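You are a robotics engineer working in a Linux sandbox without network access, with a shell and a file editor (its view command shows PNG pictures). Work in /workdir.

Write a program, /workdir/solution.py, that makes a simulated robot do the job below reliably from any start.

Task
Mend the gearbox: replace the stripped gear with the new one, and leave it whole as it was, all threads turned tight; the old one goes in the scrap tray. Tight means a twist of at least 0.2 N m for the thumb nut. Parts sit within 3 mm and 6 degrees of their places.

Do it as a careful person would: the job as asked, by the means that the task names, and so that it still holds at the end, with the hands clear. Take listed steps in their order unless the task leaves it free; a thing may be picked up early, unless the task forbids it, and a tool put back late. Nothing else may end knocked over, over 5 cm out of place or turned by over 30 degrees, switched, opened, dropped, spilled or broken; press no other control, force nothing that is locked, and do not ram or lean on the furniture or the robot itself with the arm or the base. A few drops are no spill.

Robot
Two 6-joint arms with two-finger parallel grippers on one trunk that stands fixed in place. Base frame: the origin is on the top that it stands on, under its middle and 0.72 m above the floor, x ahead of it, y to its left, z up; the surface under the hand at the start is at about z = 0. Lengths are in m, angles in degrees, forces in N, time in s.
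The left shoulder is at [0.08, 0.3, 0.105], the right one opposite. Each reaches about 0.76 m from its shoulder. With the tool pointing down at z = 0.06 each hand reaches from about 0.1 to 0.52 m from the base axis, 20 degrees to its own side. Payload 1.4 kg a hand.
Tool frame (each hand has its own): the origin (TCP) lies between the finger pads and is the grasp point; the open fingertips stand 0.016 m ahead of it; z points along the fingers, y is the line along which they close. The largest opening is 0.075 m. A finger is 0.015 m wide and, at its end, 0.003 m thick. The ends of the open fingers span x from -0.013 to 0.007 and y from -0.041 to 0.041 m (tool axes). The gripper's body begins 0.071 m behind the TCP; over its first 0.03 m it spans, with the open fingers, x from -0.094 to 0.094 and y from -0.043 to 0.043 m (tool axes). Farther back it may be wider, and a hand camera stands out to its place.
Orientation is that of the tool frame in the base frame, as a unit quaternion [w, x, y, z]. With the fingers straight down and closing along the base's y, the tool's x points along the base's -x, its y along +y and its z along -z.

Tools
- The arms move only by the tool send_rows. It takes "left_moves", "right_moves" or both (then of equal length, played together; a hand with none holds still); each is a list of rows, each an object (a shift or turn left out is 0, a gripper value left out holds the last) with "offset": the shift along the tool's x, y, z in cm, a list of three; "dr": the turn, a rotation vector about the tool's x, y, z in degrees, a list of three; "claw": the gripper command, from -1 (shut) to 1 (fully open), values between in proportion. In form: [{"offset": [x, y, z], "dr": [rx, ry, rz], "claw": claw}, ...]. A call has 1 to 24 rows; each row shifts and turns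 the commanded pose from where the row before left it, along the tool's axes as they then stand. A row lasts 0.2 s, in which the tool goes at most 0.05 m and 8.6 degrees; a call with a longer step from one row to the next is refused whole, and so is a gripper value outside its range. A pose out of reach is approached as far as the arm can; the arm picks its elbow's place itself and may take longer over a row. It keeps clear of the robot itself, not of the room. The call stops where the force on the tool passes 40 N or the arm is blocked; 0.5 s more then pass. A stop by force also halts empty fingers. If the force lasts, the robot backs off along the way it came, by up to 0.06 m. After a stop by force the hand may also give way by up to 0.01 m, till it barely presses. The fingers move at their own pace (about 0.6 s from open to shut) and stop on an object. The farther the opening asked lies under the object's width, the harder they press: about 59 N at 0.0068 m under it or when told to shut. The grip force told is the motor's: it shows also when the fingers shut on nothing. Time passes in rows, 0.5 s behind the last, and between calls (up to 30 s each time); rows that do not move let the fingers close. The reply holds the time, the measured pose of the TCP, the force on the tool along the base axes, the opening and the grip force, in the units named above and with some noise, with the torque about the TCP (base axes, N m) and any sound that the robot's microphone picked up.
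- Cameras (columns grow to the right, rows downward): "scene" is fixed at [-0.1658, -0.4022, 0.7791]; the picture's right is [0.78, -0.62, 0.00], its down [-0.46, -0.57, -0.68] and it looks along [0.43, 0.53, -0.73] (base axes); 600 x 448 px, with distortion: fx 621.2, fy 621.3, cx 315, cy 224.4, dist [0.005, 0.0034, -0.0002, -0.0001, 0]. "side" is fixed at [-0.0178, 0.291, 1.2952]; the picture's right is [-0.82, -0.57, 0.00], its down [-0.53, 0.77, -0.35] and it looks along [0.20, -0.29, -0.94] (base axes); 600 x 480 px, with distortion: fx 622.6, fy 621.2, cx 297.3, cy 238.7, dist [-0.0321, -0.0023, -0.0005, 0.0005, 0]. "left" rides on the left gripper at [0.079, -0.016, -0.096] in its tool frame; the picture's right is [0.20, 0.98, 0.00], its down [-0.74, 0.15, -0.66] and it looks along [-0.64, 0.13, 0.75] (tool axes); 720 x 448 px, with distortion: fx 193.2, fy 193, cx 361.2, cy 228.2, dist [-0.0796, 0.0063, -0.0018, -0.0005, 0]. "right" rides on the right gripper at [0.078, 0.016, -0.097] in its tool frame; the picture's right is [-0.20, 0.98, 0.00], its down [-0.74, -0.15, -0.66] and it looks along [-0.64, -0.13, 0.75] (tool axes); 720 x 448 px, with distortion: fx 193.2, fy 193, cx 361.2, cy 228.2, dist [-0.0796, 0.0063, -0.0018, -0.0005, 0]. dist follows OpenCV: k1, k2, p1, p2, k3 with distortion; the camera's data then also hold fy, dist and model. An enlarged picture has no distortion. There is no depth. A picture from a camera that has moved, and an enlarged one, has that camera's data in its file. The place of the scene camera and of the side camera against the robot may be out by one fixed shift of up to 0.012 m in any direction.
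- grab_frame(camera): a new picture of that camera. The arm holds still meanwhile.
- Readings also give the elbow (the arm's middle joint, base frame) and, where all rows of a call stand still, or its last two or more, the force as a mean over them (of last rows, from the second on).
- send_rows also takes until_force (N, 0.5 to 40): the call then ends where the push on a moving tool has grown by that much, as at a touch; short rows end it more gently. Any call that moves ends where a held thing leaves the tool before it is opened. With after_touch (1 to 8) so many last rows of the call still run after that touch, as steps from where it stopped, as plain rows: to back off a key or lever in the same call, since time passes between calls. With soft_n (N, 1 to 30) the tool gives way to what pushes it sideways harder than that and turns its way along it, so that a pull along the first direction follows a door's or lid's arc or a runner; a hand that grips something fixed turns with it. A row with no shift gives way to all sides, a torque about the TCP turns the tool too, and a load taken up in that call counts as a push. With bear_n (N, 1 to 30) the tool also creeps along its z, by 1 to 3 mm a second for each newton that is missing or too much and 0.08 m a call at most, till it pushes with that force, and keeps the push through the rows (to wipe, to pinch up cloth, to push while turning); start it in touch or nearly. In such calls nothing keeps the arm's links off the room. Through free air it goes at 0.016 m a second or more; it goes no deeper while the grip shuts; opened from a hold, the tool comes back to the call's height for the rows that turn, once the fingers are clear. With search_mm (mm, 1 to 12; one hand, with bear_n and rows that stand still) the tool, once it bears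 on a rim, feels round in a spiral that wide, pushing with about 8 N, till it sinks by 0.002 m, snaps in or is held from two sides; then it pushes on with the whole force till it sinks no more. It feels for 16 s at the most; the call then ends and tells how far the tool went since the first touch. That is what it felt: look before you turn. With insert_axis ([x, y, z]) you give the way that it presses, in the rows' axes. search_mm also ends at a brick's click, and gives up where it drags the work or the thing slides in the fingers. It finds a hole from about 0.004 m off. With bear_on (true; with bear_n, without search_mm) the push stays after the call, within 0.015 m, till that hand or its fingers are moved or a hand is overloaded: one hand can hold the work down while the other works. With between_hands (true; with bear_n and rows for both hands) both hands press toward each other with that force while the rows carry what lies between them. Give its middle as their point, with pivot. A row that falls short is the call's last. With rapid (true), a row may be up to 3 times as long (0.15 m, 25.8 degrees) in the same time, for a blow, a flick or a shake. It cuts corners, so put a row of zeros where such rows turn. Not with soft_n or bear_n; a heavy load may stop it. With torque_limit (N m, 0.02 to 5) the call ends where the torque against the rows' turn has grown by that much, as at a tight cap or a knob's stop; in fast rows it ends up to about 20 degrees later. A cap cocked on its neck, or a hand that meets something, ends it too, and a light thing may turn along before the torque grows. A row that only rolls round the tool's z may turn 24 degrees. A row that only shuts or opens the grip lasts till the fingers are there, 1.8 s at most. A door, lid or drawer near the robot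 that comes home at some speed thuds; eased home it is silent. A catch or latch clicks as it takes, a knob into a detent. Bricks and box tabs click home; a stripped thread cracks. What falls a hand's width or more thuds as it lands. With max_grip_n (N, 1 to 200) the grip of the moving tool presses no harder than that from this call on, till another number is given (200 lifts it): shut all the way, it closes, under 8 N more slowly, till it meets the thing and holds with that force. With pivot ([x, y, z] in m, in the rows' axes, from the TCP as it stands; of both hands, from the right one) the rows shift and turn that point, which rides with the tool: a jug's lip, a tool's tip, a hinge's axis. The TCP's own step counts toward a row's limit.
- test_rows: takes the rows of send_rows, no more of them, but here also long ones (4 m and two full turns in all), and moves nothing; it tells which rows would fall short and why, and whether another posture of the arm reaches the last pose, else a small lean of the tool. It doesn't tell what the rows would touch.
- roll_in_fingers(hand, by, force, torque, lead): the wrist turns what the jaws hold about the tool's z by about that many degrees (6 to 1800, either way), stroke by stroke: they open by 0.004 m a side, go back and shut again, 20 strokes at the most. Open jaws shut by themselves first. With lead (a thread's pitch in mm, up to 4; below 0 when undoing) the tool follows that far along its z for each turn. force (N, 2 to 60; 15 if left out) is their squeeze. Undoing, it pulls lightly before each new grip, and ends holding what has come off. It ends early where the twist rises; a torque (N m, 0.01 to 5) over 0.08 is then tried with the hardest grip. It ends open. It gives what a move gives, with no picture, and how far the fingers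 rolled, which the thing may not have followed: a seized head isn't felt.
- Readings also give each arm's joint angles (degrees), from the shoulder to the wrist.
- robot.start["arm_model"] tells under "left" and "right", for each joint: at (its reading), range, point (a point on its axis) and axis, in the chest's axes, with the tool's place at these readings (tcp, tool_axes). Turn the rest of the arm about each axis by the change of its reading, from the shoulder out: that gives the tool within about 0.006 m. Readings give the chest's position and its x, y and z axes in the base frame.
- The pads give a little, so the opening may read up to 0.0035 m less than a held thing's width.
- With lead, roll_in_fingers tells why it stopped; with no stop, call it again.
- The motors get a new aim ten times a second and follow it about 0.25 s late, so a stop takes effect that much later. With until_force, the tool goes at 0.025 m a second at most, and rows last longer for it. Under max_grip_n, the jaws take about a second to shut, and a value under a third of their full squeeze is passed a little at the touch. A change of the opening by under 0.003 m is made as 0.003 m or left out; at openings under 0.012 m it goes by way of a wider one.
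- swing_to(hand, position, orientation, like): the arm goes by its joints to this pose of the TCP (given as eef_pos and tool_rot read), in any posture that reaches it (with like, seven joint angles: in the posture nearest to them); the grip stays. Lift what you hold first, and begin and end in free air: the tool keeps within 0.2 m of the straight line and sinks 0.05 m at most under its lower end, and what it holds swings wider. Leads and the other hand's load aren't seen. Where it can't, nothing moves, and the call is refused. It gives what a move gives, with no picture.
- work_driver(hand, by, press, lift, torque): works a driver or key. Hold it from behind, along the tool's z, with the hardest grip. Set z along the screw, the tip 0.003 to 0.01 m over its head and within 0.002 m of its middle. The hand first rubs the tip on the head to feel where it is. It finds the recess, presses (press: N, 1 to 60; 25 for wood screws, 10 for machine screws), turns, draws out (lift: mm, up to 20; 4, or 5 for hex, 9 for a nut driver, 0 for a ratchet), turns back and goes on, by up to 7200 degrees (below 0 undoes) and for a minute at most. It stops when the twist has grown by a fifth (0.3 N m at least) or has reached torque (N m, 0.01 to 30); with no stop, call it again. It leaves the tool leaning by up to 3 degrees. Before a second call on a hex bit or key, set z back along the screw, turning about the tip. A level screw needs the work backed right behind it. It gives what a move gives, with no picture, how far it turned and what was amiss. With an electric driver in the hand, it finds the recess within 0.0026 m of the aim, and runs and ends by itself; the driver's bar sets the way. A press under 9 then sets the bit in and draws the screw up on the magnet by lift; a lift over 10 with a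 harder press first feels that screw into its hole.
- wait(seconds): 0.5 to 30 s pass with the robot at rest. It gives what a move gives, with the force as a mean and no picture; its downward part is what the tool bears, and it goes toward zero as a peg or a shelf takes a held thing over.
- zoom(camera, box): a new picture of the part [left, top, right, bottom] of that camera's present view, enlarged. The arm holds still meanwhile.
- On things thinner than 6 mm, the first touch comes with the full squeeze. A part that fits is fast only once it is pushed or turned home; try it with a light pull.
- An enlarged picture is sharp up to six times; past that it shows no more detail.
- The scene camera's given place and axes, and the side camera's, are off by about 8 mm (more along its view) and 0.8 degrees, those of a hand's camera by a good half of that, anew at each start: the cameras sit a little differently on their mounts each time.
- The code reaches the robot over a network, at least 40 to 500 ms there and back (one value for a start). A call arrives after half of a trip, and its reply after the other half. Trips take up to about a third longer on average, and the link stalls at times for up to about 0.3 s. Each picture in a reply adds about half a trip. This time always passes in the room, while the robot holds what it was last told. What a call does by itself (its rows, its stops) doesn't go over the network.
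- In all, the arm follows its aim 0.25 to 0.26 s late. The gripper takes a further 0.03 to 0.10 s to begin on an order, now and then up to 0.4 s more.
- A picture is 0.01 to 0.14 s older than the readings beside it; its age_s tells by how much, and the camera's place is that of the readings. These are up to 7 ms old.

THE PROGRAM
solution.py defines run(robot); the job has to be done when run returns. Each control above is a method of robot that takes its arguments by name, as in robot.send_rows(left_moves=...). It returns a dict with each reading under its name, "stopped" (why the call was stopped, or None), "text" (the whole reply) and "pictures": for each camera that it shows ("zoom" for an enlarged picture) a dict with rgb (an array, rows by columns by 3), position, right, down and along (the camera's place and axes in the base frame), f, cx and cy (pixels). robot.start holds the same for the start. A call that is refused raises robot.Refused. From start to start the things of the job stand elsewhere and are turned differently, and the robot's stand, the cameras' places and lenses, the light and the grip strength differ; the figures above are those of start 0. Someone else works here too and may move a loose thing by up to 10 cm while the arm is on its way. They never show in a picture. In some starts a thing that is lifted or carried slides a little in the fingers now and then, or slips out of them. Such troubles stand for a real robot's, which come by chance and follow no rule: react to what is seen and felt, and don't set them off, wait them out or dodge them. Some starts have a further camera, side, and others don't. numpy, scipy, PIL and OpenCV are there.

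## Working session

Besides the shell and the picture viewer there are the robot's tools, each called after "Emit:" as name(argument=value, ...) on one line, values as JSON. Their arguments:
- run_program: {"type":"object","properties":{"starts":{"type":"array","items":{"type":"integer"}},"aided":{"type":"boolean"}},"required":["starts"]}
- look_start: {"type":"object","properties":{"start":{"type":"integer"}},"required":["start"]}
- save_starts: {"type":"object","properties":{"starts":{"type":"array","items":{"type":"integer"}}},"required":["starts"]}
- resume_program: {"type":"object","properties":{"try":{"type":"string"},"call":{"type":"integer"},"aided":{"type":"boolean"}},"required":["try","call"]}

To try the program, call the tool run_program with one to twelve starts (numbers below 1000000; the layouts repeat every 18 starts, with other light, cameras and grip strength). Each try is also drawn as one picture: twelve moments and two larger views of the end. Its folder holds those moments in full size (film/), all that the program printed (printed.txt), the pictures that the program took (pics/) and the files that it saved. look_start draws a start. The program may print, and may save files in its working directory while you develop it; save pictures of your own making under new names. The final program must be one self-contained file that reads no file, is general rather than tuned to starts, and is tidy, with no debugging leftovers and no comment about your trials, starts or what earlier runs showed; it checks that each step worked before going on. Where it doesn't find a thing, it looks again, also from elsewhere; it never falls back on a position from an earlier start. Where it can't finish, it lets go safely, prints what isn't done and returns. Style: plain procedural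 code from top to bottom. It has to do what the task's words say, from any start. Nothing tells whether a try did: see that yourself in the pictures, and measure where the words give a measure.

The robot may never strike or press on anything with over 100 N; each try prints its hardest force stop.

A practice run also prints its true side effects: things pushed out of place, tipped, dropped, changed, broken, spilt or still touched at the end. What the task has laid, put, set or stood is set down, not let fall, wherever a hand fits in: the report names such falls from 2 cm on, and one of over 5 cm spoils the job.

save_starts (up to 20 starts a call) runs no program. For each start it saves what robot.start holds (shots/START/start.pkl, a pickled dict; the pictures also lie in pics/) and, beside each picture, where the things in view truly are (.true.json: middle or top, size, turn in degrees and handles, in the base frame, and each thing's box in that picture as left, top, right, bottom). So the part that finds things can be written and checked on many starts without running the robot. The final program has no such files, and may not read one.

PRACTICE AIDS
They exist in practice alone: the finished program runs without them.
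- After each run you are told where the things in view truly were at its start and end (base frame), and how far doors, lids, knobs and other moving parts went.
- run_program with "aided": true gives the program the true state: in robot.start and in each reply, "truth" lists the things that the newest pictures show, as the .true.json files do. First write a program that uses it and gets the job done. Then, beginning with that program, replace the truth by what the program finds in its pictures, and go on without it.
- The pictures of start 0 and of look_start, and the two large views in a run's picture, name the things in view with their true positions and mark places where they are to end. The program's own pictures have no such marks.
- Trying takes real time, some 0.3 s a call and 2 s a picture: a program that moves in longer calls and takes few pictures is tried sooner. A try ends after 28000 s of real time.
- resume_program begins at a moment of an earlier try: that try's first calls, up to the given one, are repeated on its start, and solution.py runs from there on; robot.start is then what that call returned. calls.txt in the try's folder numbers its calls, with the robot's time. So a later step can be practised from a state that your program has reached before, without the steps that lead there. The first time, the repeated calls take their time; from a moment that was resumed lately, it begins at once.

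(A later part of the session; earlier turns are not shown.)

```bash
cd /workdir; cat src/e_arm.py
```

```text
# ---------------------------------------------------------------- what the program knows
# The world is a dict. Its filter holds, for each arm, the lasting and the passing error of the six
# joint readings, and then the gearbox's x, y and yaw.

LASTING = np.array([1.5, 1.5, 2., 2., 2., 2.]) * DEG
PASSING = np.array([.15, .15, .2, .4, .4, .4]) * DEG
FRICTION = np.array([.3, .55, .55, .38, .45, .48]) * DEG
STIFFNESS = np.array([80., 80, 80, 10, 10, 10])


class Unfinished(Exception):
    """The job cannot be carried on."""


class Setback(Exception):
    """A step has failed, and may be tried anew."""


def read_pose(reply, hand):
    w, x, y, z = reply[hand + '_tool_rot']
    return pose(Rotation.from_quat([x, y, z, w]).as_matrix(), reply[hand + '_eef_pos'])


def new_world(robot):
    world = {'robot': robot, 'arms': {}, 'parts': {}, 'state': np.zeros(27), 'heard': '',
             'gearbox': 'lost', 'tray': None, 'leaflet': None, 'free': None, 'kept for cover': None,
             'doubt': np.diag(np.r_[LASTING, PASSING, LASTING, PASSING, .05, .05, .3] ** 2)}
    for name in KINDS:
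        world['parts'][name] = {'where': 'lost' if name == 'new gear' else 'box', 'rise': 0., 'spin': 0.,
                                'T': shift(.25), 'home': False}
    chest = np.array(robot.start['chest position'])
    for index, hand in enumerate(HANDS):
        model = robot.start['arm_model'][hand]
        axis = np.array(model['axis'])[JOINTS]
        tool = Rotation.from_matrix(np.array(model['tool_axes']).T).as_matrix()
        pic = robot.start['pictures'][hand]
        world['arms'][hand] = {
            'hand': hand, 'slot': 12 * index, 'side': 1 - 2 * index,
            'at': np.radians(model['at'])[JOINTS], 'range': np.radians(model['range'])[JOINTS],
            'point': np.array(model['point'])[JOINTS] + chest, 'tool': pose(tool, model['tcp'] + chest),
            'axis': axis / np.linalg.norm(axis, axis=1, keepdims=True),
            'mount': inv(read_pose(robot.start, hand)) @ camera_pose(pic), 'lens': pic,
            'offset': np.zeros(6), 'bias': np.zeros(6), 'lead': np.zeros(6), 'holds': None, 'synced': False,
            'barred': []}
    take_readings(world, robot.start)
    for arm in world['arms'].values():
        arm['sent'] = arm['q'].copy()
    return world


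def take_readings(world, reply):
    for hand, arm in world['arms'].items():
        q = np.radians(reply[hand + '_joint angles'])[JOINTS]
        T, J = forward(arm, q[None])
        weight = 1 / np.array([1e-4] * 3 + [1.5e-3] * 3)
        A, error = J[0] * weight[:, None], pose_errors(read_pose(reply, hand)[None], T)[0] * weight
        arm['q'] = q + np.linalg.solve(A.T @ A + np.eye(6) / 6e-4 ** 2, A.T @ error)
        arm['opening'] = reply[hand + '_opening']
        arm['force'], arm['torque'] = np.array(reply[hand + '_contact_force']), np.array(reply[hand + '_torque'])


def tool_pose(arm):
    """Where the tool truly is."""
    return tool_at(arm, arm['q'] + arm['offset'])


def giving(arm, q, force):
    """How far the joints give way when a force pushes the tool down."""
    return -np.reshape(force, (-1, 1)) * forward(arm, np.atleast_2d(q))[1][:, 2] / STIFFNESS


def sag(arm, q):
    return giving(arm, q, KINDS[arm['holds']]['weight'] if arm['holds'] else 0.).reshape(q.shape)


def aimed_joints(arm):
    """Where the joints would truly be if they had no friction."""
    return arm['sent'] + arm['bias'] + arm['offset'] + sag(arm, arm['sent'])


def aim_of(arm):
    return tool_at(arm, aimed_joints(arm))


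def box_pose(world):
    return shift(*world['state'][24:26], 0, world['state'][26])


def set_state(world, state, doubt):
    world['state'], world['doubt'] = state, doubt
    for arm in world['arms'].values():
        arm['offset'] = state[arm['slot']:arm['slot'] + 6] + state[arm['slot'] + 6:arm['slot'] + 12]


def let_drift(world, arm, travel):
    """The errors of the readings change as the joints travel."""
    keep, noise = np.ones(27), np.zeros(27)
    slot = arm['slot']
    keep[slot + 6:slot + 12] = np.exp(-(travel + .1 * travel.max()) / (6 * DEG))
    noise[slot + 6:slot + 12] = PASSING ** 2 * (1 - keep[slot + 6:slot + 12] ** 2)
    noise[slot:slot + 6] = (.2 * DEG) ** 2 * travel
    set_state(world, world['state'] * keep, world['doubt'] * np.outer(keep, keep) + np.diag(noise))


def box_may_have_moved(world, distance):
    world['doubt'][24:, 24:] += np.diag([distance, distance, 8 * distance]) ** 2


def learn_from_box(world, arm, q, fit):
    """Updates the filter with the gearbox's pose as the arm's camera saw it from joint readings q."""
    def expected(state):
        slot = arm['slot']
        camera = tool_at(arm, q + state[slot:slot + 6] + state[slot + 6:slot + 12]) @ arm['mount']
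        return untwist(inv(fit['T']) @ inv(camera) @ shift(*state[24:26], 0, state[26]))

    noise = np.linalg.inv(fit['info'] + np.eye(6)) * 2 + np.diag([1e-4] * 3 + [1e-3] * 3) ** 2
    start, state = world['state'], world['state']
    for _ in range(2):
        error = expected(state)
        H = np.stack([(expected(state + v) - error) / 1e-5 for v in np.eye(27) * 1e-5], 1)
        surprise = -error - H @ (start - state)
        if surprise @ np.linalg.solve(H @ world['doubt'] @ H.T + noise, surprise) > 40:
            box_may_have_moved(world, np.linalg.norm(surprise[:3]) + .1 * abs(surprise[5]))
        gain = world['doubt'] @ H.T @ np.linalg.inv(H @ world['doubt'] @ H.T + noise)
        state = start + gain @ surprise
    doubt = world['doubt'] - gain @ H @ world['doubt']
    set_state(world, state, (doubt + doubt.T) / 2)


# ---------------------------------------------------------------- moving

def call(world, name, **arguments):
    reply = getattr(world['robot'], name)(**arguments)
    take_readings(world, reply)
    world['heard'] += str(reply.get('heard') or '')
    for arm in world['arms'].values():
        held = arm['holds']
        if held and (arm['opening'] < KINDS[held]['width'] - .008 or 'left the tool' in str(reply['stopped'])):
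            lost_aim(arm)
            drop_from_hand(world, arm)
    return reply


def drop_from_hand(world, arm):
    name, arm['holds'] = arm['holds'], None
    part = world['parts'][name]
    part['where'], part['T'] = 'lost', tool_pose(arm) @ part['in hand']
    raise Setback('the %s has left the fingers' % name)


def lost_aim(arm):
    arm['sent'], arm['lead'], arm['synced'] = arm['q'].copy(), np.zeros(6), False


def sync(world, arm):
    """Rows only add to the commanded pose; this states it outright where it may have drifted."""
    if arm['synced']:
        return
    arm['sent'], arm['lead'] = np.clip(arm['sent'], *(arm['range'] + [DEG / 2, -DEG / 2]).T), np.zeros(6)
    T = tool_at(arm, arm['sent'])
    x, y, z, w = Rotation.from_matrix(T[:3, :3]).as_quat().tolist()
    try:
        call(world, 'swing_to', hand=arm['hand'], position=T[:3, 3].tolist(), orientation=[w, x, y, z],
             like=np.degrees(np.insert(arm['sent'], 2, 0)).tolist())
    except world['robot'].Refused:
        return
    arm['synced'] = True


def play(world, arm, route, claw=None, lead=True, **options):
    """Sends a route of joint commands as rows; tells whether it was stopped on the way.

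    With lead, each joint's command runs ahead by what its friction takes."""
    route = np.vstack([arm['sent'], route])
    steps = np.diff(route, axis=0)
    most = np.array([.04, 7.6 * DEG]) * (3 if options.get('rapid') else 1)
    ahead = arm['lead']
    fine = [route[0] + ahead]
    for q, step in zip(route, steps):
        ahead = np.clip(ahead + 3 * step, -FRICTION, FRICTION) * lead
        start, end = fine[-1], np.clip(q + step + ahead, *(arm['range'] + [DEG / 4, -DEG / 4]).T)
        move = untwist(inv(tool_at(arm, start)) @ tool_at(arm, end))
        count = 1 + int(max(np.linalg.norm(move.reshape(2, 3), axis=1) / most) / 1.1)
        fine += [start + (end - start) * (k + 1) / count for k in range(count)]
    poses = forward(arm, np.array(fine))[0]
    moves = [untwist(inv(a) @ b) for a, b in zip(poses, poses[1:])]
    rows = [{'offset': (100 * move[:3]).round(5).tolist(), 'dr': (move[3:] / DEG).round(5).tolist()} for move in moves]
    if claw is not None:
        rows[0]['claw'] = claw
    let_drift(world, arm, np.maximum(np.ptp(route, axis=0) - 2 * DEG, np.abs(steps.sum(0))))
    for first in range(0, len(rows), 24):
        reply = call(world, 'send_rows', **{arm['hand'] + '_moves': rows[first:first + 24]}, **options)
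        if 'would meet' in reply['text']:
            lost_aim(arm)
            arm['barred'].append(poses[-1])
            raise Setback('the robot itself is in the way of the %s hand' % arm['hand'])
        if reply['stopped']:
            lost_aim(arm)
            return True
    arm['sent'], arm['lead'] = route[-1], fine[-1] - route[-1]
    return False


def commands_for(arm, q):
    return np.clip(q - arm['offset'] - arm['bias'] - sag(arm, q), *(arm['range'] + [DEG / 2, -DEG / 2]).T)


def on_the_way(arm, q0, q1, start, goal, share):
    """True joint angles along a straight line, which bends round the arm's own foot."""
    between = q0 + (q1 - q0) * share
    poses = forward(arm, between)[0]
    poses[:, :3, 3] = start[:3, 3] + (goal[:3, 3] - start[:3, 3]) * share
    away = poses[:-1, :2, 3] - arm['point'][0, :2]
    poses[:-1, :2, 3] += away * np.maximum(0, .13 / np.linalg.norm(away, axis=1, keepdims=True) - 1)
    return inverse(arm, poses, between, DEG / 2)[0]


def route_through(arm, goals, pace):
    """Joint commands for straight lines through true tool poses, at pace m/s."""
    q, start, route = aimed_joints(arm), aim_of(arm), []
    for goal in goals:
        end = inverse(arm, [goal], margin=DEG / 2)[0][0]
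        length = np.linalg.norm(goal[:3, 3] - start[:3, 3])
        count = 1 + int(max(length / (.2 * pace), np.abs(end - q).max() / (7 * DEG)))
        share = np.arange(1, count + 1)[:, None] / count
        route.append(commands_for(arm, on_the_way(arm, q, end, start, goal, share)))
        q, start = end, goal
    return np.vstack(route)


def glide(world, arm, *goals, pace=.15, claw=None, **options):
    sync(world, arm)
    return play(world, arm, route_through(arm, goals, pace), claw, **options)


def go(world, arm, *goals, pace=.15, claw=None):
    """A glide through free air."""
    if glide(world, arm, *goals, pace=pace, claw=claw):
        raise Setback('the %s hand has met something' % arm['hand'])
    arm['bias'] += .1 * np.clip(arm['q'] + arm['offset'] - aimed_joints(arm), -.6 * DEG, .6 * DEG) - .1 * arm['bias']


def quiver(size, count):
    """A fading tremor of the joints, which works their friction off."""
    return size * np.array([(1 - k / count) * (-1) ** k for k in range(count + 1)])[:, None] * [.7, 1, -1, 1, 1, 1]


def settle(world, arm, goal, size=1.5 * DEG, count=14):
    sync(world, arm)
    route = route_through(arm, [goal], .1)
    if play(world, arm, np.vstack([route, route[-1] + quiver(size, count)]), lead=False):
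        raise Setback('the %s hand has met something' % arm['hand'])
    arm['bias'] += .5 * np.clip(arm['q'] + arm['offset'] - aimed_joints(arm), -DEG, DEG)


def pushing(arm, goals, force):
    """Joint commands that push down with this force when the tool is held at these poses."""
    q = inverse(arm, goals, arm['q'] + arm['offset'], DEG / 2)[0]
    return commands_for(arm, q + giving(arm, q, force))


def claw_for(opening):
    return float(np.clip(2 * opening / .075 - 1, -1, 1))


def set_jaws(world, arm, opening, **options):
    call(world, 'send_rows', **{arm['hand'] + '_moves': [{'claw': claw_for(opening)}]}, **options)


# ---------------------------------------------------------------- looking with a hand camera

def zoom_on(world, arm, points):
    """An enlarged picture of points that are given in the tool's frame."""
    lens = arm['lens']
    height, width = lens['rgb'].shape[:2]
    pixels = np.clip(project(lens, apply(inv(arm['mount']), points)), [110, 4], [width - 110, height - 4])
    low, high = pixels.min(0), pixels.max(0)
    size = np.array([1, height / width]) * np.clip(max((high - low) * [1, width / height]) + 16, width / 6, width)
    corner = np.clip((low + high - size) / 2, 0, [width, height] - size)
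    box = np.r_[corner, corner + size].round().astype(int).tolist()
    pic = world['robot'].zoom(camera=arm['hand'], box=box)['pictures']['zoom']
    pic['q'] = arm['q'].copy()
    return pic


def hand_body(arm):
    return hand_shape(arm['opening'], 1.2), inv(arm['mount'])


def locate_camera(world, arm):
    """Finds the camera's true place in the tool's frame from the fingers at two openings."""
    given = inv(arm['mount'])
    ray = given[:3, 3] / np.linalg.norm(given[:3, 3])
    for _ in range(4):
        shots = []
        for opening in (.075, .03):
            set_jaws(world, arm, opening)
            shape = finger_shape(arm['opening'])
            shots.append((zoom_on(world, arm, edges_of(shape, None)[0]), shape))
        guesses = [shift(*ray * depth + [side, 0, 0]) @ given
                   for side in (0, -.012, .012) for depth in (0, -.007, .007, -.014, .014)]
        for span in (.018, .002):
            fits = [find_shape(pic, shape, guesses, [], [.01] * 3 + [.006] * 3, span) for pic, shape in shots]
            guesses = [pose(given[:3, :3], fit['T'][:3, 3]) for fit in fits]
        if min(fit['share'] for fit in fits) > .62 and np.linalg.norm(guesses[0] - guesses[1]) < .002:
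            information = np.diag(1 / np.array([.006] * 3 + [.005] * 3) ** 2) + sum(fit['info'] for fit in fits)
            pull = sum(fit['info'] @ untwist(inv(given) @ fit['T']) for fit in fits)
            arm['mount'] = inv(given @ twist(np.linalg.solve(information, pull)))
            return
        glide(world, arm, shift(-.02, 0, .01) @ aim_of(arm) @ shift(yaw=-.3 * arm['side']))
    raise Unfinished('the %s camera does not show its fingers' % arm['hand'])


def box_shape(world, skip=()):
    shape = list(BASE)
    for name, part in world['parts'].items():
        if part['where'] == 'box' and name not in skip:
            shape += seated(KINDS[name]['body'], raised(KINDS[name]['seat'], part['rise']))
    return shape


def seat_pose(world, name):
    return box_pose(world) @ KINDS[name]['seat'] @ shift(yaw=world['parts'][name]['spin'])


def part_pose(world, name):
    part = world['parts'][name]
    return raised(seat_pose(world, name), part['rise']) if part['where'] == 'box' else part['T']


def bodies_around(world, arm, skip=()):
    """What may hide things from the arm's camera."""
    to_camera = inv(tool_pose(arm) @ arm['mount'])
    bodies = [hand_body(arm)]
    if 'gearbox' not in skip and world['gearbox'] == 'found':
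        bodies.append((box_shape(world, skip), to_camera @ box_pose(world)))
    for name, part in world['parts'].items():
        if name not in skip and part['where'] == 'table':
            bodies.append((KINDS[name]['body'], to_camera @ part['T']))
        elif name not in skip and name == arm['holds']:
            bodies.append((KINDS[name]['body'], inv(arm['mount']) @ part['in hand']))
    return bodies


def look_at_box(world, arm, without=(), widen=True, guess=None):
    """Refines where the gearbox is against the hand; tells whether it is seen there."""
    shape, box = box_shape(world, without), box_pose(world) if guess is None else guess
    pic = zoom_on(world, arm, apply(inv(tool_pose(arm)) @ box, skin_of(shape)))
    expected = inv(tool_pose(arm) @ arm['mount']) @ box
    others = bodies_around(world, arm, ['gearbox'])
    others += [(KINDS[name]['body'], expected @ raised(KINDS[name]['seat'], world['parts'][name]['rise']))
               for name in without]
    span = .008 if widen else .003
    fit = find_shape(pic, shape, [expected], others, [span] * 3 + [4 * span] * 3, span)
    trusted = fit['share'] > .45 and guess is None
    for attempt in range(3 * widen):
        if fit['share'] > .62:
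            break
        around = fit['T'] if attempt else expected
        guesses = [shift(*around[:3, 3] * farther) @ around @ shift(yaw=angle * DEG)
                   for farther, angle in ((0, -6), (0, 6), (-.04, 0), (.04, 0), (-.08, 0), (.08, 0))]
        other = find_shape(pic, shape, guesses, others, [.02] * 3 + [.1] * 3, .03)
        if other['good'] > 1.05 * fit['good']:
            fit, trusted = other, False
        elif attempt or trusted:
            break
    if not (trusted or fit['share'] > .53) or fit['good'] < 80:
        return False
    learn_from_box(world, arm, arm['q'], fit)
    return True


def check_box(world, arm):
    if not look_at_box(world, arm):
        world['gearbox'] = 'lost'
        raise Setback('the gearbox is not where it was')


def fit_part(pic, name, guess, others, spread, span):
    """Fits a part, trying the turns at which its teeth, lobes or flats may stand."""
    kind = KINDS[name]
    turns = [0, -.25, .25, .5] if kind['detail'] else [0]
    fits = [find_shape(pic, kind['body'] + kind['detail'], [guess @ shift(yaw=k * kind['period'])], others, spread, span)
            for k in turns]
    return max(fits + [dict(fits[0], score=fits[0]['score'] + .02)], key=lambda fit: fit['score'])


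def look_in_hand(world, arm):
    """Refines how the held part sits in the fingers; tells whether it is seen there."""
    name = arm['holds']
    part, kind = world['parts'][name], KINDS[name]
    skin = skin_of(kind['body'])
    pic = zoom_on(world, arm, apply(part['in hand'], skin))
    guess = inv(arm['mount']) @ part['in hand']
    fit = fit_part(pic, name, guess, [hand_body(arm)], [.002] * 3 + [2 * DEG] * 2 + [.3], .003)
    if fit['share'] < .6:
        slid = [inv(arm['mount']) @ twist([0, 0, z, 0, angle * DEG, 0]) @ part['in hand']
                for z in (0, .004) for angle in (0, -8, 8)]
        fits = [fit_part(pic, name, T, [hand_body(arm)], [.004] * 3 + [6 * DEG] * 2 + [.3], .008) for T in slid]
        fit = max(fits + [dict(fit, score=fit['score'] + .05)], key=lambda fit: fit['score'])
    if fit['share'] < .4:
        return False
    part['in hand'] = arm['mount'] @ fit['T']
    return True


def look_at_part(world, arm, name, span=.018, least=.45):
    """Refines where a part stands on the table; tells whether it is seen there."""
    part, kind = world['parts'][name], KINDS[name]
    camera = tool_pose(arm) @ arm['mount']
    skin = skin_of(kind['body'])
    pic = zoom_on(world, arm, apply(inv(tool_pose(arm)) @ part['T'], skin + span * np.sign(skin) * [1, 1, 0]))
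    spread = [span, span, .003, DEG, DEG, .3 if name != 'cover' else .05]
    fit = fit_part(pic, name, inv(camera) @ part['T'], bodies_around(world, arm, [name]), spread, span)
    if fit['share'] < least:
        return False
    T = camera @ fit['T']
    part['T'] = shift(*T[:3, 3], yaw_of(T))
    return True


def look_at_seat(world, arm, name, rises=(0, -.003, .003, .007)):
    """Measures how high a part stands over its seat; tells whether it is seen there."""
    part, kind = world['parts'][name], KINDS[name]
    if not look_at_box(world, arm, [name], name != 'cover') and name != 'cover':
        return False
    seat = seat_pose(world, name)
    skin = skin_of(kind['body'])
    skin = skin + .004 * np.sign(skin) + [0, 0, part['rise']]
    pic = zoom_on(world, arm, apply(inv(tool_pose(arm)) @ seat, np.vstack([skin, skin + [0, 0, max(rises)]])))
    seat = inv(tool_pose(arm) @ arm['mount']) @ seat
    others = bodies_around(world, arm, [name])
    spread = [.0005, .0005, .004, DEG / 2, DEG / 2, .3 if kind['detail'] else .01]
    fits = [fit_part(pic, name, seat @ shift(z=part['rise'] + z), others, spread, .001) for z in rises]
    fit = max(fits, key=lambda fit: fit['score'])
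    if fit['share'] < .45 or (inv(seat) @ fit['T'])[2, 3] < -.0025:
        return False
    part['rise'] = (inv(seat) @ fit['T'])[2, 3]
    say('rise', name, part['rise'] * 1000, fit['share'])
    return True


def shaft_turn(world, arm):
    """The turn at which the output shaft's flats stand, if they are seen."""
    shaft = box_pose(world) @ shift(X_RED * MM)
    pic = zoom_on(world, arm, apply(inv(tool_pose(arm)) @ shaft, np.vstack([circle(.015, .07), circle(.015, .1)])))
    guess = inv(tool_pose(arm) @ arm['mount']) @ shaft
    fit = find_shape(pic, SHAFT_HEX + [drum(5.4, 75, 92)], [guess @ shift(yaw=k * 10 * DEG) for k in range(6)],
                     bodies_around(world, arm, ['gearbox']), [.001] * 3 + [.002] * 2 + [.3], .001)
    return yaw_of(inv(guess) @ fit['T']) if fit['share'] > .4 else None
```

```bash
cd /workdir; cat src/f_plan.py src/fa_find.py
```

```text
# ---------------------------------------------------------------- planning

FIXTURES = np.vstack([circle(r * MM, z, x) + [0, y, 0]
                      for x, y, r, top in ((0, 0, 30, .4), (.06, .3, 80, .12), (.06, -.3, 80, .12))
                      for z in np.arange(0, top + .01, .02)]
                     + [line([[55, -240, z], [55, 240, z]], 15.)['points'] for z in (0, 20, 40, 60)])
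HOPELESS = 60


def known_things(world):
    """Points on each thing whose place is known."""
    things = {}
    if world['gearbox'] == 'found':
        things['gearbox'] = apply(box_pose(world), skin_of(BASE))
    for name, part in world['parts'].items():
        if part['where'] == 'table' or part['where'] == 'box' and world['gearbox'] == 'found':
            things[name] = apply(part_pose(world, name), skin_of(KINDS[name]['body']))
    for name, points in (('tray', TRAY), ('leaflet', LEAFLET)):
        if world[name] is not None:
            things[name] = apply(world[name], points)
    return things


def obstacles(world, skip=()):
    return np.vstack([FIXTURES] + [points for name, points in known_things(world).items() if name not in skip])


def clearance(T, shape, points):
    """How far the shape's solids are at least from the points."""
    local = apply(inv(T), points[np.linalg.norm(points[:, :2] - T[:2, 3], axis=1) < .17])
    return min((local @ feature['planes'][:, :3].T + feature['planes'][:, 3]).max(1).min(initial=.1)
               for feature in shape if 'planes' in feature)


def whole_hand(opening):
    return hand_shape(opening) + [slab(36, 38, -150, -68, 88)]


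def grasp_pose(name, yaw, pitch):
    """The tool's pose in the part's frame."""
    height = KINDS[name]['tip'] + .004 + .004 * abs(np.sin(pitch))
    return pointing_down(0, 0, height, yaw, pitch) @ shift(0 if name in NUTS else -.001, 0, -.012)


def is_barred(arm, poses):
    """Which poses are much like one that the arm could not take."""
    barred = np.zeros(len(poses), bool)
    for T in arm['barred']:
        error = pose_errors(poses, T[None])
        barred |= (np.linalg.norm(error[:, :2], axis=1) < .02) & (np.linalg.norm(error[:, 3:], axis=1) < 15 * DEG)
    return barred


def tall_things(points):
    """The points of the leaflet's upper part, which the hand gives a wider berth."""
    return points[(points[:, 2] > .135) & (points[:, 0] > .1)]


def pose_costs(arm, name, poses, lift, points):
    """The cost of holding the part with the tool at each of these poses, and up to lift above them."""
    cost = 1e3 * is_barred(arm, poses)
    for height in (0, lift):
        q, error = inverse(arm, raised(poses, height), margin=DEG)
        q = q - arm['offset']
        spare = np.minimum(q - arm['range'][:, 0], arm['range'][:, 1] - q).min(1) / DEG
        cost += np.maximum(0, 6 - spare) ** 2 / 8 + 3 * np.linalg.norm(error[:, 3:], axis=1) / DEG
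        cost += 1e3 * (np.linalg.norm(error[:, :3], axis=1) > .001) + np.maximum(0, 35 - q[:, 2] / DEG) / 4
    hand = whole_hand(KINDS[name]['width'] + .016)
    for i in np.flatnonzero(cost < HOPELESS):
        gap = clearance(poses[i], hand, points) / MM
        cost[i] += max(0, 8 - gap) ** 2 / 12 + 1e3 * (gap < 0)
        cost[i] += max(0, 25 - clearance(poses[i], hand, tall_things(points)) / MM) ** 2 / 40
    return cost + 5 * np.linalg.norm(poses[:, :2, 3] - arm['point'][0, :2], axis=1)


def in_box(T):
    return T[2, 3] > .01


def end_costs(world, arm, name, T, grasps):
    """The cost of each grasp where the part is taken or put, at T."""
    kind, poses = KINDS[name], T @ np.array(grasps)
    if np.linalg.norm(T[:2, 3] - arm['point'][0, :2]) > .56:
        return np.full(len(poses), 1e3)
    if not in_box(T):
        return pose_costs(arm, name, poses, .03, obstacles(world, [name]))
    if name in NUTS:
        return np.full(len(poses), 20 / (np.ptp(stroke_of(world, arm, name)) + .01))
    lift = kind['entry'] - kind['seat'][2, 3] + .012
    across = 1.5 * (poses[:, :2, 0] @ box_pose(world)[:2, 0]) ** 2
    return pose_costs(arm, name, poses, lift, obstacles(world, [name])) + across


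def over_nut(world, name, yaw, rise=None):
    foot = raised(box_pose(world) @ KINDS[name]['seat'], world['parts'][name]['rise'] if rise is None else rise)
    return pointing_down(*foot[:3, 3], yaw) @ shift(-.001, 0, -KINDS[name]['tip'] - .016)


def stroke_of(world, arm, name):
    """The widest span of tool turns over which the arm can work the nut."""
    away = (box_pose(world) @ KINDS[name]['seat'])[:2, 3] - arm['point'][0, :2]
    yaws = np.arctan2(away[1], away[0]) + np.arange(-130, 131, 4) * DEG
    poses = np.array([over_nut(world, name, yaw, 0.) for yaw in yaws])
    error = inverse(arm, raised(poses, .007), margin=1.5 * DEG)[1]
    hand, points = whole_hand(.036), obstacles(world, [name])
    tall = tall_things(points)
    fine = (np.linalg.norm(error[:, :3], axis=1) < .0005) & (np.linalg.norm(error[:, 3:], axis=1) < DEG)
    fine &= ~is_barred(arm, poses)
    fine &= np.array([clearance(T, hand, points) > .001 and clearance(T, hand, tall) > .013 for T in poses])
    ends = np.flatnonzero(np.diff(np.r_[0, fine, 0])).reshape(-1, 2)
    return max(((yaws[a], yaws[b - 1]) for a, b in ends), key=np.ptp, default=(0, 0))


def spin_costs(name, goal, spins):
    """The cost of putting the part at goal turned by these spins."""
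    kind = KINDS[name]
    if name == 'cover':
        return np.where(np.abs(wrap(spins)) < DEG, 0, 1e3)
    if kind['free'] or not in_box(goal):
        return .3 * np.abs(wrap(spins))
    return np.where(np.abs(wrap(spins, kind['period'])) < DEG, 6. * (np.abs(wrap(spins)) > DEG), 1e3)


def plan_move(world, name, start, goal, hands=HANDS, known=None):
    """The best way to carry a part from start to goal, as (cost, arm, grasp). known keeps the ends' costs."""
    yaws = np.arange(0, 360, 180 if name == 'cover' else 10) * DEG
    known = {} if known is None else known
    best = (np.inf, None, None)
    pitches = [0] if name in NUTS else [0, 6, -6, 12, -12, 20, -20, 28, -28]
    for along, pitch in itertools.product([0, .035, -.035] if name == 'cover' else [0], pitches):
        grasps = [shift(along) @ grasp_pose(name, yaw, pitch * DEG) for yaw in yaws]
        for hand in hands:
            cost = abs(pitch) / 3 + 200 * abs(along) + spin_costs(name, goal, yaws[None] - yaws[:, None])
            for T, shape in ((start, (-1, 1)), (goal, (1, -1))):
                key = hand, along, pitch, T.tobytes()
                if cost.min() < min(best[0] - 2, HOPELESS) and key not in known:
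                    known[key] = end_costs(world, world['arms'][hand], name, T, grasps)
                cost = cost + known.get(key, np.full(1, 1e3)).reshape(shape)
            if cost.min() < best[0]:
                best = (cost.min(), world['arms'][hand], grasps[cost.min(1).argmin()])
    return best


def plan_put(world, arm, goal):
    """The goal, turned as the arm best reaches it with the part as it is held."""
    name = arm['holds']
    spins = np.arange(0, 360, 10) * DEG
    grasps = [shift(yaw=spin) @ inv(world['parts'][name]['in hand']) for spin in spins]
    cost = end_costs(world, arm, name, goal, grasps) + spin_costs(name, goal, spins)
    return goal @ shift(yaw=spins[cost.argmin()])


def free_spots(world, name, hands):
    """Places on the table where the part could stand, within these arms' reach, the handiest first."""
    kind, start = KINDS[name], part_pose(world, name)
    cells = GRID[::3, ::3].reshape(-1, 2)
    reach = np.array([np.linalg.norm(cells - world['arms'][hand]['point'][0, :2], axis=1) for hand in hands])
    usable = ((reach > .16) & (reach < .46)).all(0) & (cells[:, 0] > .09)
    cells, reach = cells[usable], reach[:, usable].max(0)
    things = known_things(world)
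    things['stand'] = FIXTURES
    if world['kept for cover'] is not None and name != 'cover':
        things['kept'] = apply(world['kept for cover'], skin_of(COVER))
    things.pop(name, None)
    wishes = {'leaflet': .1, 'motor': .075, 'gearbox': .05, 'new gear': .045}
    room = cv2.distanceTransform(world['free'].astype(np.uint8), cv2.DIST_L2, 5) * CELL
    trees = {other: cKDTree(points[:, :2]) for other, points in things.items()}
    spots = []
    for yaw in np.arange(0, 360, 15) * DEG if name == 'cover' else [0]:
        spine = np.outer(np.linspace(-.11, .11, 9) if name == 'cover' else [0], [np.cos(yaw), np.sin(yaw)])
        points, radius = cells[:, None] + spine, .028 if name == 'cover' else kind['radius']
        index = np.round((points - GRID[0, 0]) / CELL).astype(int).clip(0, np.array(room.shape) - 1)
        cost = 1e3 * (room[index[..., 0], index[..., 1]].min(1) < radius + .008)
        cost += 12 * np.linalg.norm(cells - start[:2, 3], axis=1) + 60 * np.maximum(0, reach - .36)
        cost += 60 * np.maximum(0, .2 - reach) + (name == 'cover') * abs(wrap(yaw - yaw_of(start)))
        for other, tree in trees.items():
            gap = tree.query(points)[0].min(1) - radius
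            wish = max(wishes.get(other, .035), .085 * (name == 'motor'))
            cost += 1e3 * (gap < .4 * wish) + 12 * np.maximum(0, 1 - gap / wish) ** 2
        spots += [(cost[i], shift(*cells[i], 0, yaw)) for i in np.flatnonzero(cost < 1e3)]
    chosen = []
    for cost, T in sorted(spots, key=lambda spot: spot[0]):
        if all(np.abs(T - other)[:2] @ [.03, .03, 0, 1] @ [1, 1] > .04 for _, other in chosen):
            chosen.append((cost, T))
            if len(chosen) == 8:
                break
    return chosen


def plan_parking(world, name, onward=None, hands=HANDS):
    """The best way to stand a part on the table, as (cost, arm, grasp, spot); onward is where it goes next."""
    start, known, best = part_pose(world, name), {}, (np.inf, None, None, None)
    for reaching in [[hand] for hand in hands] if onward is None else [HANDS]:
        for cost, spot in free_spots(world, name, reaching):
            if cost < best[0]:
                move, arm, grasp = plan_move(world, name, start, spot, hands if onward is not None else reaching, known)
                cost += move if onward is None else move + plan_move(world, name, spot, onward, HANDS, known)[0]
                best = min(best, (cost, arm, grasp, spot), key=lambda plan: plan[0])
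    return best


def way_clearance(world, arm, ends, opening, points):
    """How near the hand, or what it holds, comes to anything between two poses."""
    q = inverse(arm, ends, margin=DEG / 2)[0]
    count = 2 + int(max(np.linalg.norm(ends[1][:3, 3] - ends[0][:3, 3]) / .015, np.ptp(q, axis=0).max() / (8 * DEG)))
    poses = forward(arm, on_the_way(arm, *q, *ends, np.linspace(0, 1, count)[:, None]))[0]
    hand, name = whole_hand(opening), arm['holds']
    gaps = [clearance(T, hand, points) for T in poses]
    if name:
        gaps += [clearance(T @ world['parts'][name]['in hand'], KINDS[name]['body'], points) for T in poses]
    return min(gaps)


def travel(world, arm, goal, opening=None, lowest=0., halt=False):
    """Up, across and down to the goal, as low as the way is clear; with halt it ends over the goal."""
    arm['synced'] = False
    sync(world, arm)
    start, points = aim_of(arm), obstacles(world)
    tops = np.arange(max(start[2, 3] - .03 * (start[2, 3] > .16), goal[2, 3], lowest), .27, .008)
    best = (-np.inf, None)
    for top in tops if len(tops) else [start[2, 3]]:
        ends = [raised(T, max(0, top - T[2, 3])) for T in (start, goal)]
        gap = way_clearance(world, arm, ends, max(arm['opening'], opening or 0), points)
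        best = max(best, (gap - .05 * top, ends), key=lambda way: way[0])
        if gap > .017:
            break
    stops = best[1] + [goal] * (not halt)
    stops = [T for before, T in zip([start] + stops, stops) if np.abs(T - before).max() > .002] or [stops[-1]]
    say('travel', best[0] * 1000, best[1][1][:3, 3] * 1000)
    go(world, arm, *stops, claw=None if opening is None else claw_for(opening))


def rest_pose(arm):
    return pointing_down(.2, .4 * arm['side'], .18, .5 * arm['side'])


def take_turn(world, arm):
    """Gets the other arm out of the way."""
    for other in world['arms'].values():
        if other is not arm and np.linalg.norm(aim_of(other)[:3, 3] - rest_pose(other)[:3, 3]) > .03:
            travel(world, other, rest_pose(other))


# ---------------------------------------------------------------- searching the table

def take_view(world, arm):
    pic = world['robot'].grab_frame(camera=arm['hand'])['pictures'][arm['hand']]
    hiding = [hand_body(arm)]
    if arm['holds']:
        hiding.append((KINDS[arm['holds']]['body'], inv(arm['mount']) @ world['parts'][arm['holds']]['in hand']))
    return {'pic': pic, 'arm': arm, 'q': arm['q'].copy(), 'hiding': hiding}


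def view_pose(view):
    return tool_at(view['arm'], view['q'] + view['arm']['offset']) @ view['arm']['mount']


def look_of(world, name):
    look = list(LOOKS[name])
    for other, part in world['parts'].items():
        if name == 'gearbox' and part['where'] == 'box':
            look += [(colour, .5, points + KINDS[other]['seat'][:3, 3]) for colour, _, points in LOOKS[other][:2]
                     if colour in ('yellow', 'blue') or other == 'spool' and colour == 'grey']
    return look


def are_alike(T, other):
    return np.linalg.norm(T[:2, 3] - other[:2, 3]) < .035 and abs(wrap(yaw_of(T) - yaw_of(other), np.pi)) < 10 * DEG


def search(world, views, name, least):
    """Where a thing may stand, judged by its colours in these views; the likeliest first."""
    things = known_things(world)
    in_gearbox = [other for other in things if other in KINDS and world['parts'][other]['where'] == 'box']
    skip = [name, 'tray'] + (in_gearbox if name == 'gearbox' else [])
    others = [solid(np.vstack([points, points * [1, 1, 0]]) / MM) for other, points in things.items()
              if other not in skip and other not in in_gearbox]
    others += [solid(things[other] / MM) for other in in_gearbox if other not in skip]
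    found = []
    for view in views:
        camera = view_pose(view)
        mask = open_view(view['pic'], view['hiding'] + [(others, inv(camera))])
        scores, yaws = match_look(view['pic'], camera, mask, look_of(world, name), DEG * np.array(YAWS.get(name, [0])))
        for _ in range(3):
            cell = np.unravel_index(scores.argmax(), scores.shape)
            say('  search', name, 'p%d' % view['pic'].get('n', 0), '%.2f' % scores[cell], GRID[cell] * 1000, round(yaws[cell] / DEG)) if scores[cell] > least and _ == 0 or len(views) == 1 and _ == 0 else 0
            if scores[cell] > least:
                distance = np.linalg.norm(GRID[cell] - camera[:2, 3])
                found.append((scores[cell] - .2 * distance, shift(*GRID[cell], 0, yaws[cell])))
            scores[np.linalg.norm(GRID - GRID[cell], axis=2) < .04] = 0
    ranks = [score + .06 * sum(are_alike(T, other) for _, other in found) for score, T in found]
    return [found[i][1] for i in np.argsort(ranks)[::-1]]


def viewing_pose(arm, point, swivel=0., height=.19):
    """A pose high over the table from which the hand camera sees the point beside the fingers."""
    away = point[:2] - arm['point'][0, :2]
    distance = np.linalg.norm(away)
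    reach = np.clip(distance + .02, .17, .27)
    pitch = np.clip(np.arctan2(distance - reach + .08, .29) - 13 * DEG, 0, 35 * DEG)
    place = arm['point'][0, :2] + away * reach / distance
    return pointing_down(*place, height, np.arctan2(away[1], away[0]) + swivel, pitch)


def survey_poses(arm):
    side = arm['side']
    return [pointing_down(.24, .38 * side, .2, .35 * side, .05), pointing_down(.22, .15 * side, .2, -.2 * side),
            pointing_down(.24, .27 * side, .2, -side)]


def nearest_arms(world, point):
    return sorted(world['arms'].values(), key=lambda arm: np.linalg.norm(point[:2] - arm['point'][0, :2]))


def look_around(world, point):
    """Takes each arm in turn to ever new places that show the point, and then the whole table."""
    arms = [arm for arm in world['arms'].values() if arm['holds']] or nearest_arms(world, point)
    tour = [(arm, viewing_pose(arm, point, swivel * DEG)) for arm in arms for swivel in (0, 50, -50)]
    for arm, T in tour + [(arm, T) for arm in arms for T in survey_poses(arm)]:
        take_turn(world, arm)
        travel(world, arm, T, None if arm['holds'] else .03, .18)
        yield arm


def spot_box(world, arm, view):
    """Tells whether the gearbox is made out in a view that the arm has just taken."""
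    camera = view_pose(view)
    fits = [find_shape(view['pic'], box_shape(world), [inv(camera) @ T], view['hiding'], [.05] * 3 + [.1] * 3, .09)
            for T in [box_pose(world)] + search(world, [view], 'gearbox', .47)[:2]]
    for fit in sorted(fits, key=lambda fit: -fit['score'])[:2]:
        if look_at_box(world, arm, guess=camera @ fit['T']):
            world['gearbox'] = 'found'
            return True
    return False


def find_box(world):
    box_may_have_moved(world, .03)
    for arm in look_around(world, box_pose(world)[:3, 3]):
        if spot_box(world, arm, take_view(world, arm)):
            return
    raise Unfinished('the gearbox is not to be found')


def find_tray(world):
    for arm in look_around(world, box_pose(world)[:3, 3] if world['tray'] is None else world['tray'][:3, 3]):
        for world['tray'] in search(world, [take_view(world, arm)], 'tray', .7):
            return
    raise Unfinished('the scrap tray is not to be found')


def find_part(world, name):
    """Looks for a part on its pin, if it was last near it, and on the table."""
    part, kind = world['parts'][name], KINDS[name]
    last = part['T']
    over_pin = np.linalg.norm((inv(seat_pose(world, name)) @ last)[:2, 3]) < .02
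    for arm in look_around(world, last[:3, 3]):
        part['rise'] = 0.
        if over_pin and look_at_seat(world, arm, name, np.arange(0, kind['entry'] - kind['seat'][2, 3], .004)):
            part['where'] = 'box'
            return
        places = search(world, [take_view(world, arm)], name, .6)
        for T in sorted(places, key=lambda T: np.linalg.norm(T[:2, 3] - last[:2, 3]) > .16):
            for flip in (0, np.pi) if name == 'cover' else (yaw_of(last),):
                part['T'] = T @ shift(yaw=flip)
                if look_at_part(world, arm, name, least=.55):
                    part['where'] = 'table'
                    return
    raise Unfinished('the %s is not to be found standing' % name)


def survey(world):
    """Locates the cameras, the gearbox, the tray, the new gear, the leaflet and the free part of the table."""
    arms, views = list(world['arms'].values()), []
    for arm in arms:
        start = aim_of(arm)
        go(world, arm, pointing_down(start[0, 3] - .01, start[1, 3], .175, 0, .2), survey_poses(arm)[0])
        locate_camera(world, arm)
    for arm in arms:
        for T in survey_poses(arm) + [None]:
            go(world, arm, rest_pose(arm) if T is None else T)
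            views += [] if T is None else [take_view(world, arm)]
    for T in search(world, views, 'gearbox', .47)[:1]:
        world['state'][24:] = *T[:2, 3], yaw_of(T)
    for arm in nearest_arms(world, box_pose(world)[:3, 3]):
        take_turn(world, arm)
        for swivel in (0, 35 * DEG, -35 * DEG):
            go(world, arm, viewing_pose(arm, box_pose(world)[:3, 3], swivel))
            views.append(take_view(world, arm))
            if not (swivel and world['gearbox'] == 'found' and look_at_box(world, arm)):
                spot_box(world, arm, views[-1])
    if world['gearbox'] == 'lost':
        find_box(world)
    world['leaflet'] = next(iter(search(world, views, 'leaflet', .6)), None)
    world['tray'] = next(iter(search(world, views, 'tray', .7)), None)
    if world['tray'] is None:
        find_tray(world)
    for T in search(world, views, 'new gear', .7)[:1]:
        world['parts']['new gear'].update(where='table', T=T)
    table = [on_grid(view['pic'], view_pose(view), open_view(view['pic'], view['hiding']), 'table', 0) for view in views]
    free = cv2.medianBlur((np.max(table, axis=0) > .6).astype(np.uint8), 5)
    world['free'] = (free > 0) & (np.abs(GRID[..., 1]) < .52) & (GRID[..., 0] > .05)
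```

```bash
cd /workdir; cat src/g_work.py src/j_main.py
```

```text
# ---------------------------------------------------------------- taking a part and setting it down

PITCH = .001
THREAD = .006


def sight(world, arm, name):
    part = world['parts'][name]
    if part['where'] == 'box':
        check_box(world, arm)
    elif not look_at_part(world, arm, name):
        part['where'] = 'lost'
        raise Setback('the %s is not where it was' % name)


def over_box(world):
    """The tool height at which the fingers pass over all that is on the gearbox."""
    return skin_of(box_shape(world))[:, 2].max() + .03


def reach_for(world, arm, name, grasp):
    """Brings the open fingers round the part."""
    part, kind = world['parts'][name], KINDS[name]
    planned = yaw_of(part_pose(world, name))

    def target(height):
        T = part_pose(world, name)
        return raised(T if name == 'cover' else shift(*T[:3, 3], planned), height) @ grasp

    above = kind['height'] - kind['tip'] + .015
    take_turn(world, arm)
    travel(world, arm, target(above), kind['width'] + .018, over_box(world) * (part['where'] == 'box'), halt=True)
    for height, tolerance in ((above, .003), (0, .0015)):
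        if height == 0:
            go(world, arm, target(0), pace=.05)
        for _ in range(4):
            sight(world, arm, name)
            miss = np.linalg.norm(target(height)[:3, 3] - tool_pose(arm)[:3, 3])
            say('reach', name, height, untwist(inv(target(height)) @ tool_pose(arm)) * UNIT)
            if miss > tolerance:
                go(world, arm, target(height), pace=.08 if height else .05)
            if miss < 2 * tolerance:
                break
        if miss > 2 * tolerance + .002:
            arm['barred'].append(target(0))
            raise Setback('the %s hand does not get to the %s' % (arm['hand'], name))


def grip(world, arm, name):
    """Shuts the fingers on the part."""
    set_jaws(world, arm, 0)
    if abs(arm['opening'] + .001 - KINDS[name]['width']) > .0014:
        say('grip', arm['opening'])
        set_jaws(world, arm, KINDS[name]['width'] + .016)
        world['parts'][name].update(T=part_pose(world, name), where='lost')
        raise Setback('the fingers have not closed on the %s' % name)


def now_held(world, arm, name):
    part = world['parts'][name]
    part['in hand'] = inv(tool_pose(arm)) @ part_pose(world, name)
    part['where'], arm['holds'] = 'hand', name


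def check_hand(world, arm):
    if not look_in_hand(world, arm):
        raise Setback('the %s is not seen in the fingers' % arm['holds'])


def swing_round(world, arm, name, start, end, climb=0., force=0., step=7 * DEG, **options):
    """Turns the tool about the nut's axis."""
    sync(world, arm)
    shares = np.linspace(0, 1, 2 + int(abs(end - start) / step))
    goals = [raised(over_nut(world, name, start + (end - start) * share), climb * share) for share in shares]
    q = inverse(arm, goals, margin=DEG / 2)[0]
    return play(world, arm, commands_for(arm, q + giving(arm, q, force)), **options)


def tool_yaw(arm):
    away = tool_pose(arm)[:2, 3] - arm['point'][0, :2]
    bearing = np.arctan2(away[1], away[0])
    return bearing + wrap(yaw_of(tool_pose(arm) @ inv(pointing_down(0, 0, 0))) - bearing)


def reach_for_nut(world, arm, name, yaw):
    reach_for(world, arm, name, inv(part_pose(world, name)) @ over_nut(world, name, yaw))


def regrip_nut(world, arm, name, yaw):
    """Opens, swings round to yaw and takes the nut anew."""
    set_jaws(world, arm, .038)
    swing_round(world, arm, name, tool_yaw(arm), yaw, step=21 * DEG, rapid=True)
    box_may_have_moved(world, .001)
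    if not look_at_seat(world, arm, name):
        check_box(world, arm)
    say('regrip', untwist(inv(over_nut(world, name, yaw)) @ tool_pose(arm)) * UNIT)
    if np.linalg.norm(over_nut(world, name, yaw)[:3, 3] - tool_pose(arm)[:3, 3]) > .0015:
        go(world, arm, over_nut(world, name, yaw), pace=.05)
    grip(world, arm, name)


def unscrew(world, arm, name):
    """Turns the nut up its thread, and ends holding it free."""
    part = world['parts'][name]
    low, high = stroke_of(world, arm, name)
    say('stroke', low / DEG, high / DEG)
    reach_for_nut(world, arm, name, low)
    climb = PITCH * (high - low) / (2 * np.pi)
    for _ in range(int(2 * THREAD / climb)):
        regrip_nut(world, arm, name, low)
        swing_round(world, arm, name, low, high, climb)
        part['rise'] = min(THREAD, part['rise'] + climb)
        if part['rise'] > THREAD - .001:
            before = tool_pose(arm)
            now_held(world, arm, name)
            glide(world, arm, raised(aim_of(arm), .005), pace=.03)
            say('pull', (tool_pose(arm)[2, 3] - before[2, 3]) * 1000, arm['force'])
            if tool_pose(arm)[2, 3] - before[2, 3] > .003:
                return
            part['where'], arm['holds'] = 'box', None
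            glide(world, arm, over_nut(world, name, high), pace=.03)
    raise Setback('the %s does not come off' % name)


def over_seat(world, arm, spin, height):
    """The tool pose that holds the part this high over its seat, turned by spin."""
    name = arm['holds']
    return seat_pose(world, name) @ shift(z=height, yaw=spin) @ inv(world['parts'][name]['in hand'])


def off_seat(world, arm):
    """The held part's pose against its seat."""
    name = arm['holds']
    return inv(seat_pose(world, name)) @ tool_pose(arm) @ world['parts'][name]['in hand']


def draw_off(world, arm):
    """Draws the held part up and clear of the gearbox; where it catches, it is let down a little and shifted."""
    name = arm['holds']
    clear = KINDS[name]['entry'] - KINDS[name]['seat'][2, 3] + .006
    spin, aside, pull = yaw_of(off_seat(world, arm)), np.zeros(3), .011
    for _ in range(24):
        height = off_seat(world, arm)[2, 3]
        if height > clear - .002:
            return
        glide(world, arm, shift(*aside) @ over_seat(world, arm, spin, min(height + pull, clear + .004)), pace=.03)
        reached = off_seat(world, arm)[2, 3]
        say('draw', name, pull, untwist(shift(yaw=-spin) @ off_seat(world, arm)) * UNIT, arm['force'])
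        if reached > height + .0025:
            pull = .011
        elif reached < .003 and name in SNAPPING:
            pull = min(pull + .004, .03)
        else:
            box_may_have_moved(world, .001)
            look_at_box(world, arm, widen=name != 'cover')
            miss = seat_pose(world, name)[:3, :2] @ off_seat(world, arm)[:2, 3]
            aside = .5 * aside - .001 * miss / np.linalg.norm(miss)
            say('CAUGHT', name, miss * 1000)
            glide(world, arm, shift(*aside) @ over_seat(world, arm, spin, max(0, reached - .006)), pace=.03)
    raise Setback('the %s does not come off' % name)


def take(world, arm, name, grasp):
    """Grips the part and lifts it clear."""
    part, kind = world['parts'][name], KINDS[name]
    from_box = part['where'] == 'box'
    if from_box and name in NUTS:
        unscrew(world, arm, name)
    else:
        reach_for(world, arm, name, grasp)
        grip(world, arm, name)
        now_held(world, arm, name)
    if from_box:
        draw_off(world, arm)
        box_may_have_moved(world, .001)
    else:
        glide(world, arm, raised(tool_pose(arm), .022), pace=.04)
    check_hand(world, arm)
    if from_box and name == 'spool':
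        part['spin'] += yaw_of(inv(seat_pose(world, name)) @ tool_pose(arm) @ part['in hand'])


def carry_to(world, arm, goal, height):
    """Carries the held part to this height over goal; gives goal, turned as it suits the arm."""
    goal = plan_put(world, arm, goal)
    travel(world, arm, raised(goal, height) @ inv(world['parts'][arm['holds']]['in hand']))
    return goal


def set_down(world, arm, goal):
    """Lowers the held part until it stands, and lets go of it."""
    name = arm['holds']
    part, kind = world['parts'][name], KINDS[name]
    goal = carry_to(world, arm, goal, .018)
    look_in_hand(world, arm)
    T = goal @ inv(part['in hand'])
    go(world, arm, raised(T, .008), pace=.05)
    for depth in (.003, .007, .011, .015):
        glide(world, arm, raised(T, -depth), pace=.025)
        say('down', depth, (tool_pose(arm)[2, 3] - T[2, 3]) * 1000, arm['force'])
        if tool_pose(arm)[2, 3] - (T[2, 3] - depth) > .0035:
            break
    T = tool_pose(arm)
    stands = T @ part['in hand']
    if stands[2, 3] > goal[2, 3] + .008:
        world['free'] &= np.linalg.norm(GRID - goal[:2, 3], axis=2) > .04
        raise Setback('something is under the %s' % name)
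    part['where'], part['T'], arm['holds'] = 'table', shift(*stands[:3, 3], yaw_of(stands)), None
    glide(world, arm, T, pace=.05)
    set_jaws(world, arm, kind['width'] + .018)
    go(world, arm, raised(T, kind['height'] - kind['tip'] + .018), pace=.08)
    sight(world, arm, name)


def put_in_tray(world, arm):
    carry_to(world, arm, world['tray'], .05)
    seen = search(world, [take_view(world, arm)], 'tray', .55)
    if seen and np.linalg.norm(seen[0][:2, 3] - world['tray'][:2, 3]) < .025:
        world['tray'] = seen[0]
        return set_down(world, arm, raised(world['tray'], .004))
    find_tray(world)
    raise Setback('the tray is not where it was')


# ---------------------------------------------------------------- the job

STRIP = ('spool', 'motor', 'collar') + NUTS + ('cover', 'spacer', 'blue gear')
BUILD = ('new gear', 'blue gear', 'spacer', 'cover') + NUTS + ('collar', 'motor', 'spool')
STEPS = [(name, 'table') for name in STRIP] + [('stripped gear', 'tray')] + [(name, 'box') for name in BUILD]


def has_arrived(world, name, place):
    part = world['parts'][name]
    if place == 'box':
        return part['home']
    if place == 'tray' and part['where'] == 'table':
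        return (np.abs(apply(inv(world['tray']), part['T'][:3, 3])[:2]) < [.045, .025]).all()
    return part['where'] == 'table'


def park(world, name, onward=None):
    cost, arm, grasp, spot = plan_parking(world, name, onward)
    if cost > 2 * HOPELESS:
        raise Unfinished('no hand can take the %s to a free place' % name)
    say('PARK', name, arm['hand'], cost, spot[:2, 3] * 1000, tilt_of(grasp @ inv(pointing_down(0, 0, 0))) / DEG)
    take(world, arm, name, grasp)
    set_down(world, arm, spot)


def advance(world, name, place):
    """One move of a part toward its place; where no arm can do it alone, it goes by way of the table."""
    part = world['parts'][name]
    if place == 'table':
        return park(world, name)
    goal = seat_pose(world, name) if place == 'box' else raised(world['tray'], .004)
    cost, arm, grasp = plan_move(world, name, part_pose(world, name), goal)
    say('MOVE', name, place, arm['hand'], cost, tilt_of(grasp @ inv(pointing_down(0, 0, 0))) / DEG)
    if cost > HOPELESS or cost > 22 and name not in NUTS and plan_parking(world, name, goal)[0] < cost:
        return park(world, name, goal)
    if name in NUTS and part['where'] == 'box':
        reach_for_nut(world, arm, name, stroke_of(world, arm, name)[1])
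        screw_down(world, arm, name)
        return check_seat(world, arm, name)
    if name == 'spool':
        read_shaft(world, arm)
    take(world, arm, name, grasp)
    put_in_box(world, arm) if place == 'box' else put_in_tray(world, arm)


def back_off(world):
    """Lifts each hand straight up, an empty one with its fingers open."""
    for arm in world['arms'].values():
        if arm['holds'] and np.linalg.norm(off_seat(world, arm)[:2, 3]) < .008:
            draw_off(world, arm)
        T = tool_pose(arm)
        if T[2, 3] < .16:
            if not arm['holds']:
                set_jaws(world, arm, min(.075, arm['opening'] + .012))
            height = np.clip(T[2, 3] + .05, 0, .16)
            lost_aim(arm)
            glide(world, arm, raised(T, height - T[2, 3]), pace=.05)


def empty_hands(world):
    """Stands whatever a hand holds on a free place of the table."""
    for arm in world['arms'].values():
        name = arm['holds']
        if name:
            part = world['parts'][name]
            part['T'] = tool_pose(arm) @ part['in hand']
            spots = [(cost + end_costs(world, arm, name, plan_put(world, arm, T), [inv(part['in hand'])])[0], T)
                     for cost, T in free_spots(world, name, [arm['hand']])]
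            if not spots:
                raise Unfinished('there is no free place for the %s' % name)
            set_down(world, arm, min(spots, key=lambda spot: spot[0])[1])


def bring(world, name, place):
    """Works on one part until it is in its place, taking stock after each setback."""
    trouble = None
    for _ in range(10):
        try:
            if trouble:
                back_off(world)
            if world['gearbox'] == 'lost':
                find_box(world)
            empty_hands(world)
            if world['parts'][name]['where'] == 'lost':
                find_part(world, name)
            if has_arrived(world, name, place):
                return
            advance(world, name, place)
            trouble = None
        except Setback as setback:
            trouble = setback
            say('SETBACK', setback)
    raise Unfinished(trouble or 'the %s does not stay in its place' % name)


def keep_room_for_cover(world):
    bare = dict(world, parts={name: part for name, part in world['parts'].items() if name not in STRIP[:5]})
    world['kept for cover'] = plan_parking(bare, 'cover')[3]


def withdraw(world):
    """Leaves both hands empty, open and clear of the work."""
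    for action in (back_off, empty_hands):
        try:
            action(world)
        except (Setback, Unfinished) as trouble:
            print('While letting go:', trouble)
    for arm in world['arms'].values():
        try:
            travel(world, arm, rest_pose(arm), None if arm['holds'] else .075, .17)
        except Setback as trouble:
            print('While withdrawing:', trouble)


def run(robot):
    world = new_world(robot)
    steps = list(STEPS)
    try:
        survey(world)
        if world['parts']['new gear']['where'] == 'lost':
            find_part(world, 'new gear')
        keep_room_for_cover(world)
        while steps:
            bring(world, *steps[0])
            if steps.pop(0)[0] == 'cover':
                world['kept for cover'] = None
        print('The gearbox is mended, and the stripped gear lies in the scrap tray.')
    except (Setback, Unfinished, robot.Refused) as trouble:
        print('Stopped: %s. Not done: %s.' % (trouble, ', '.join('%s to the %s' % step for step in steps)))
    withdraw(world)
```

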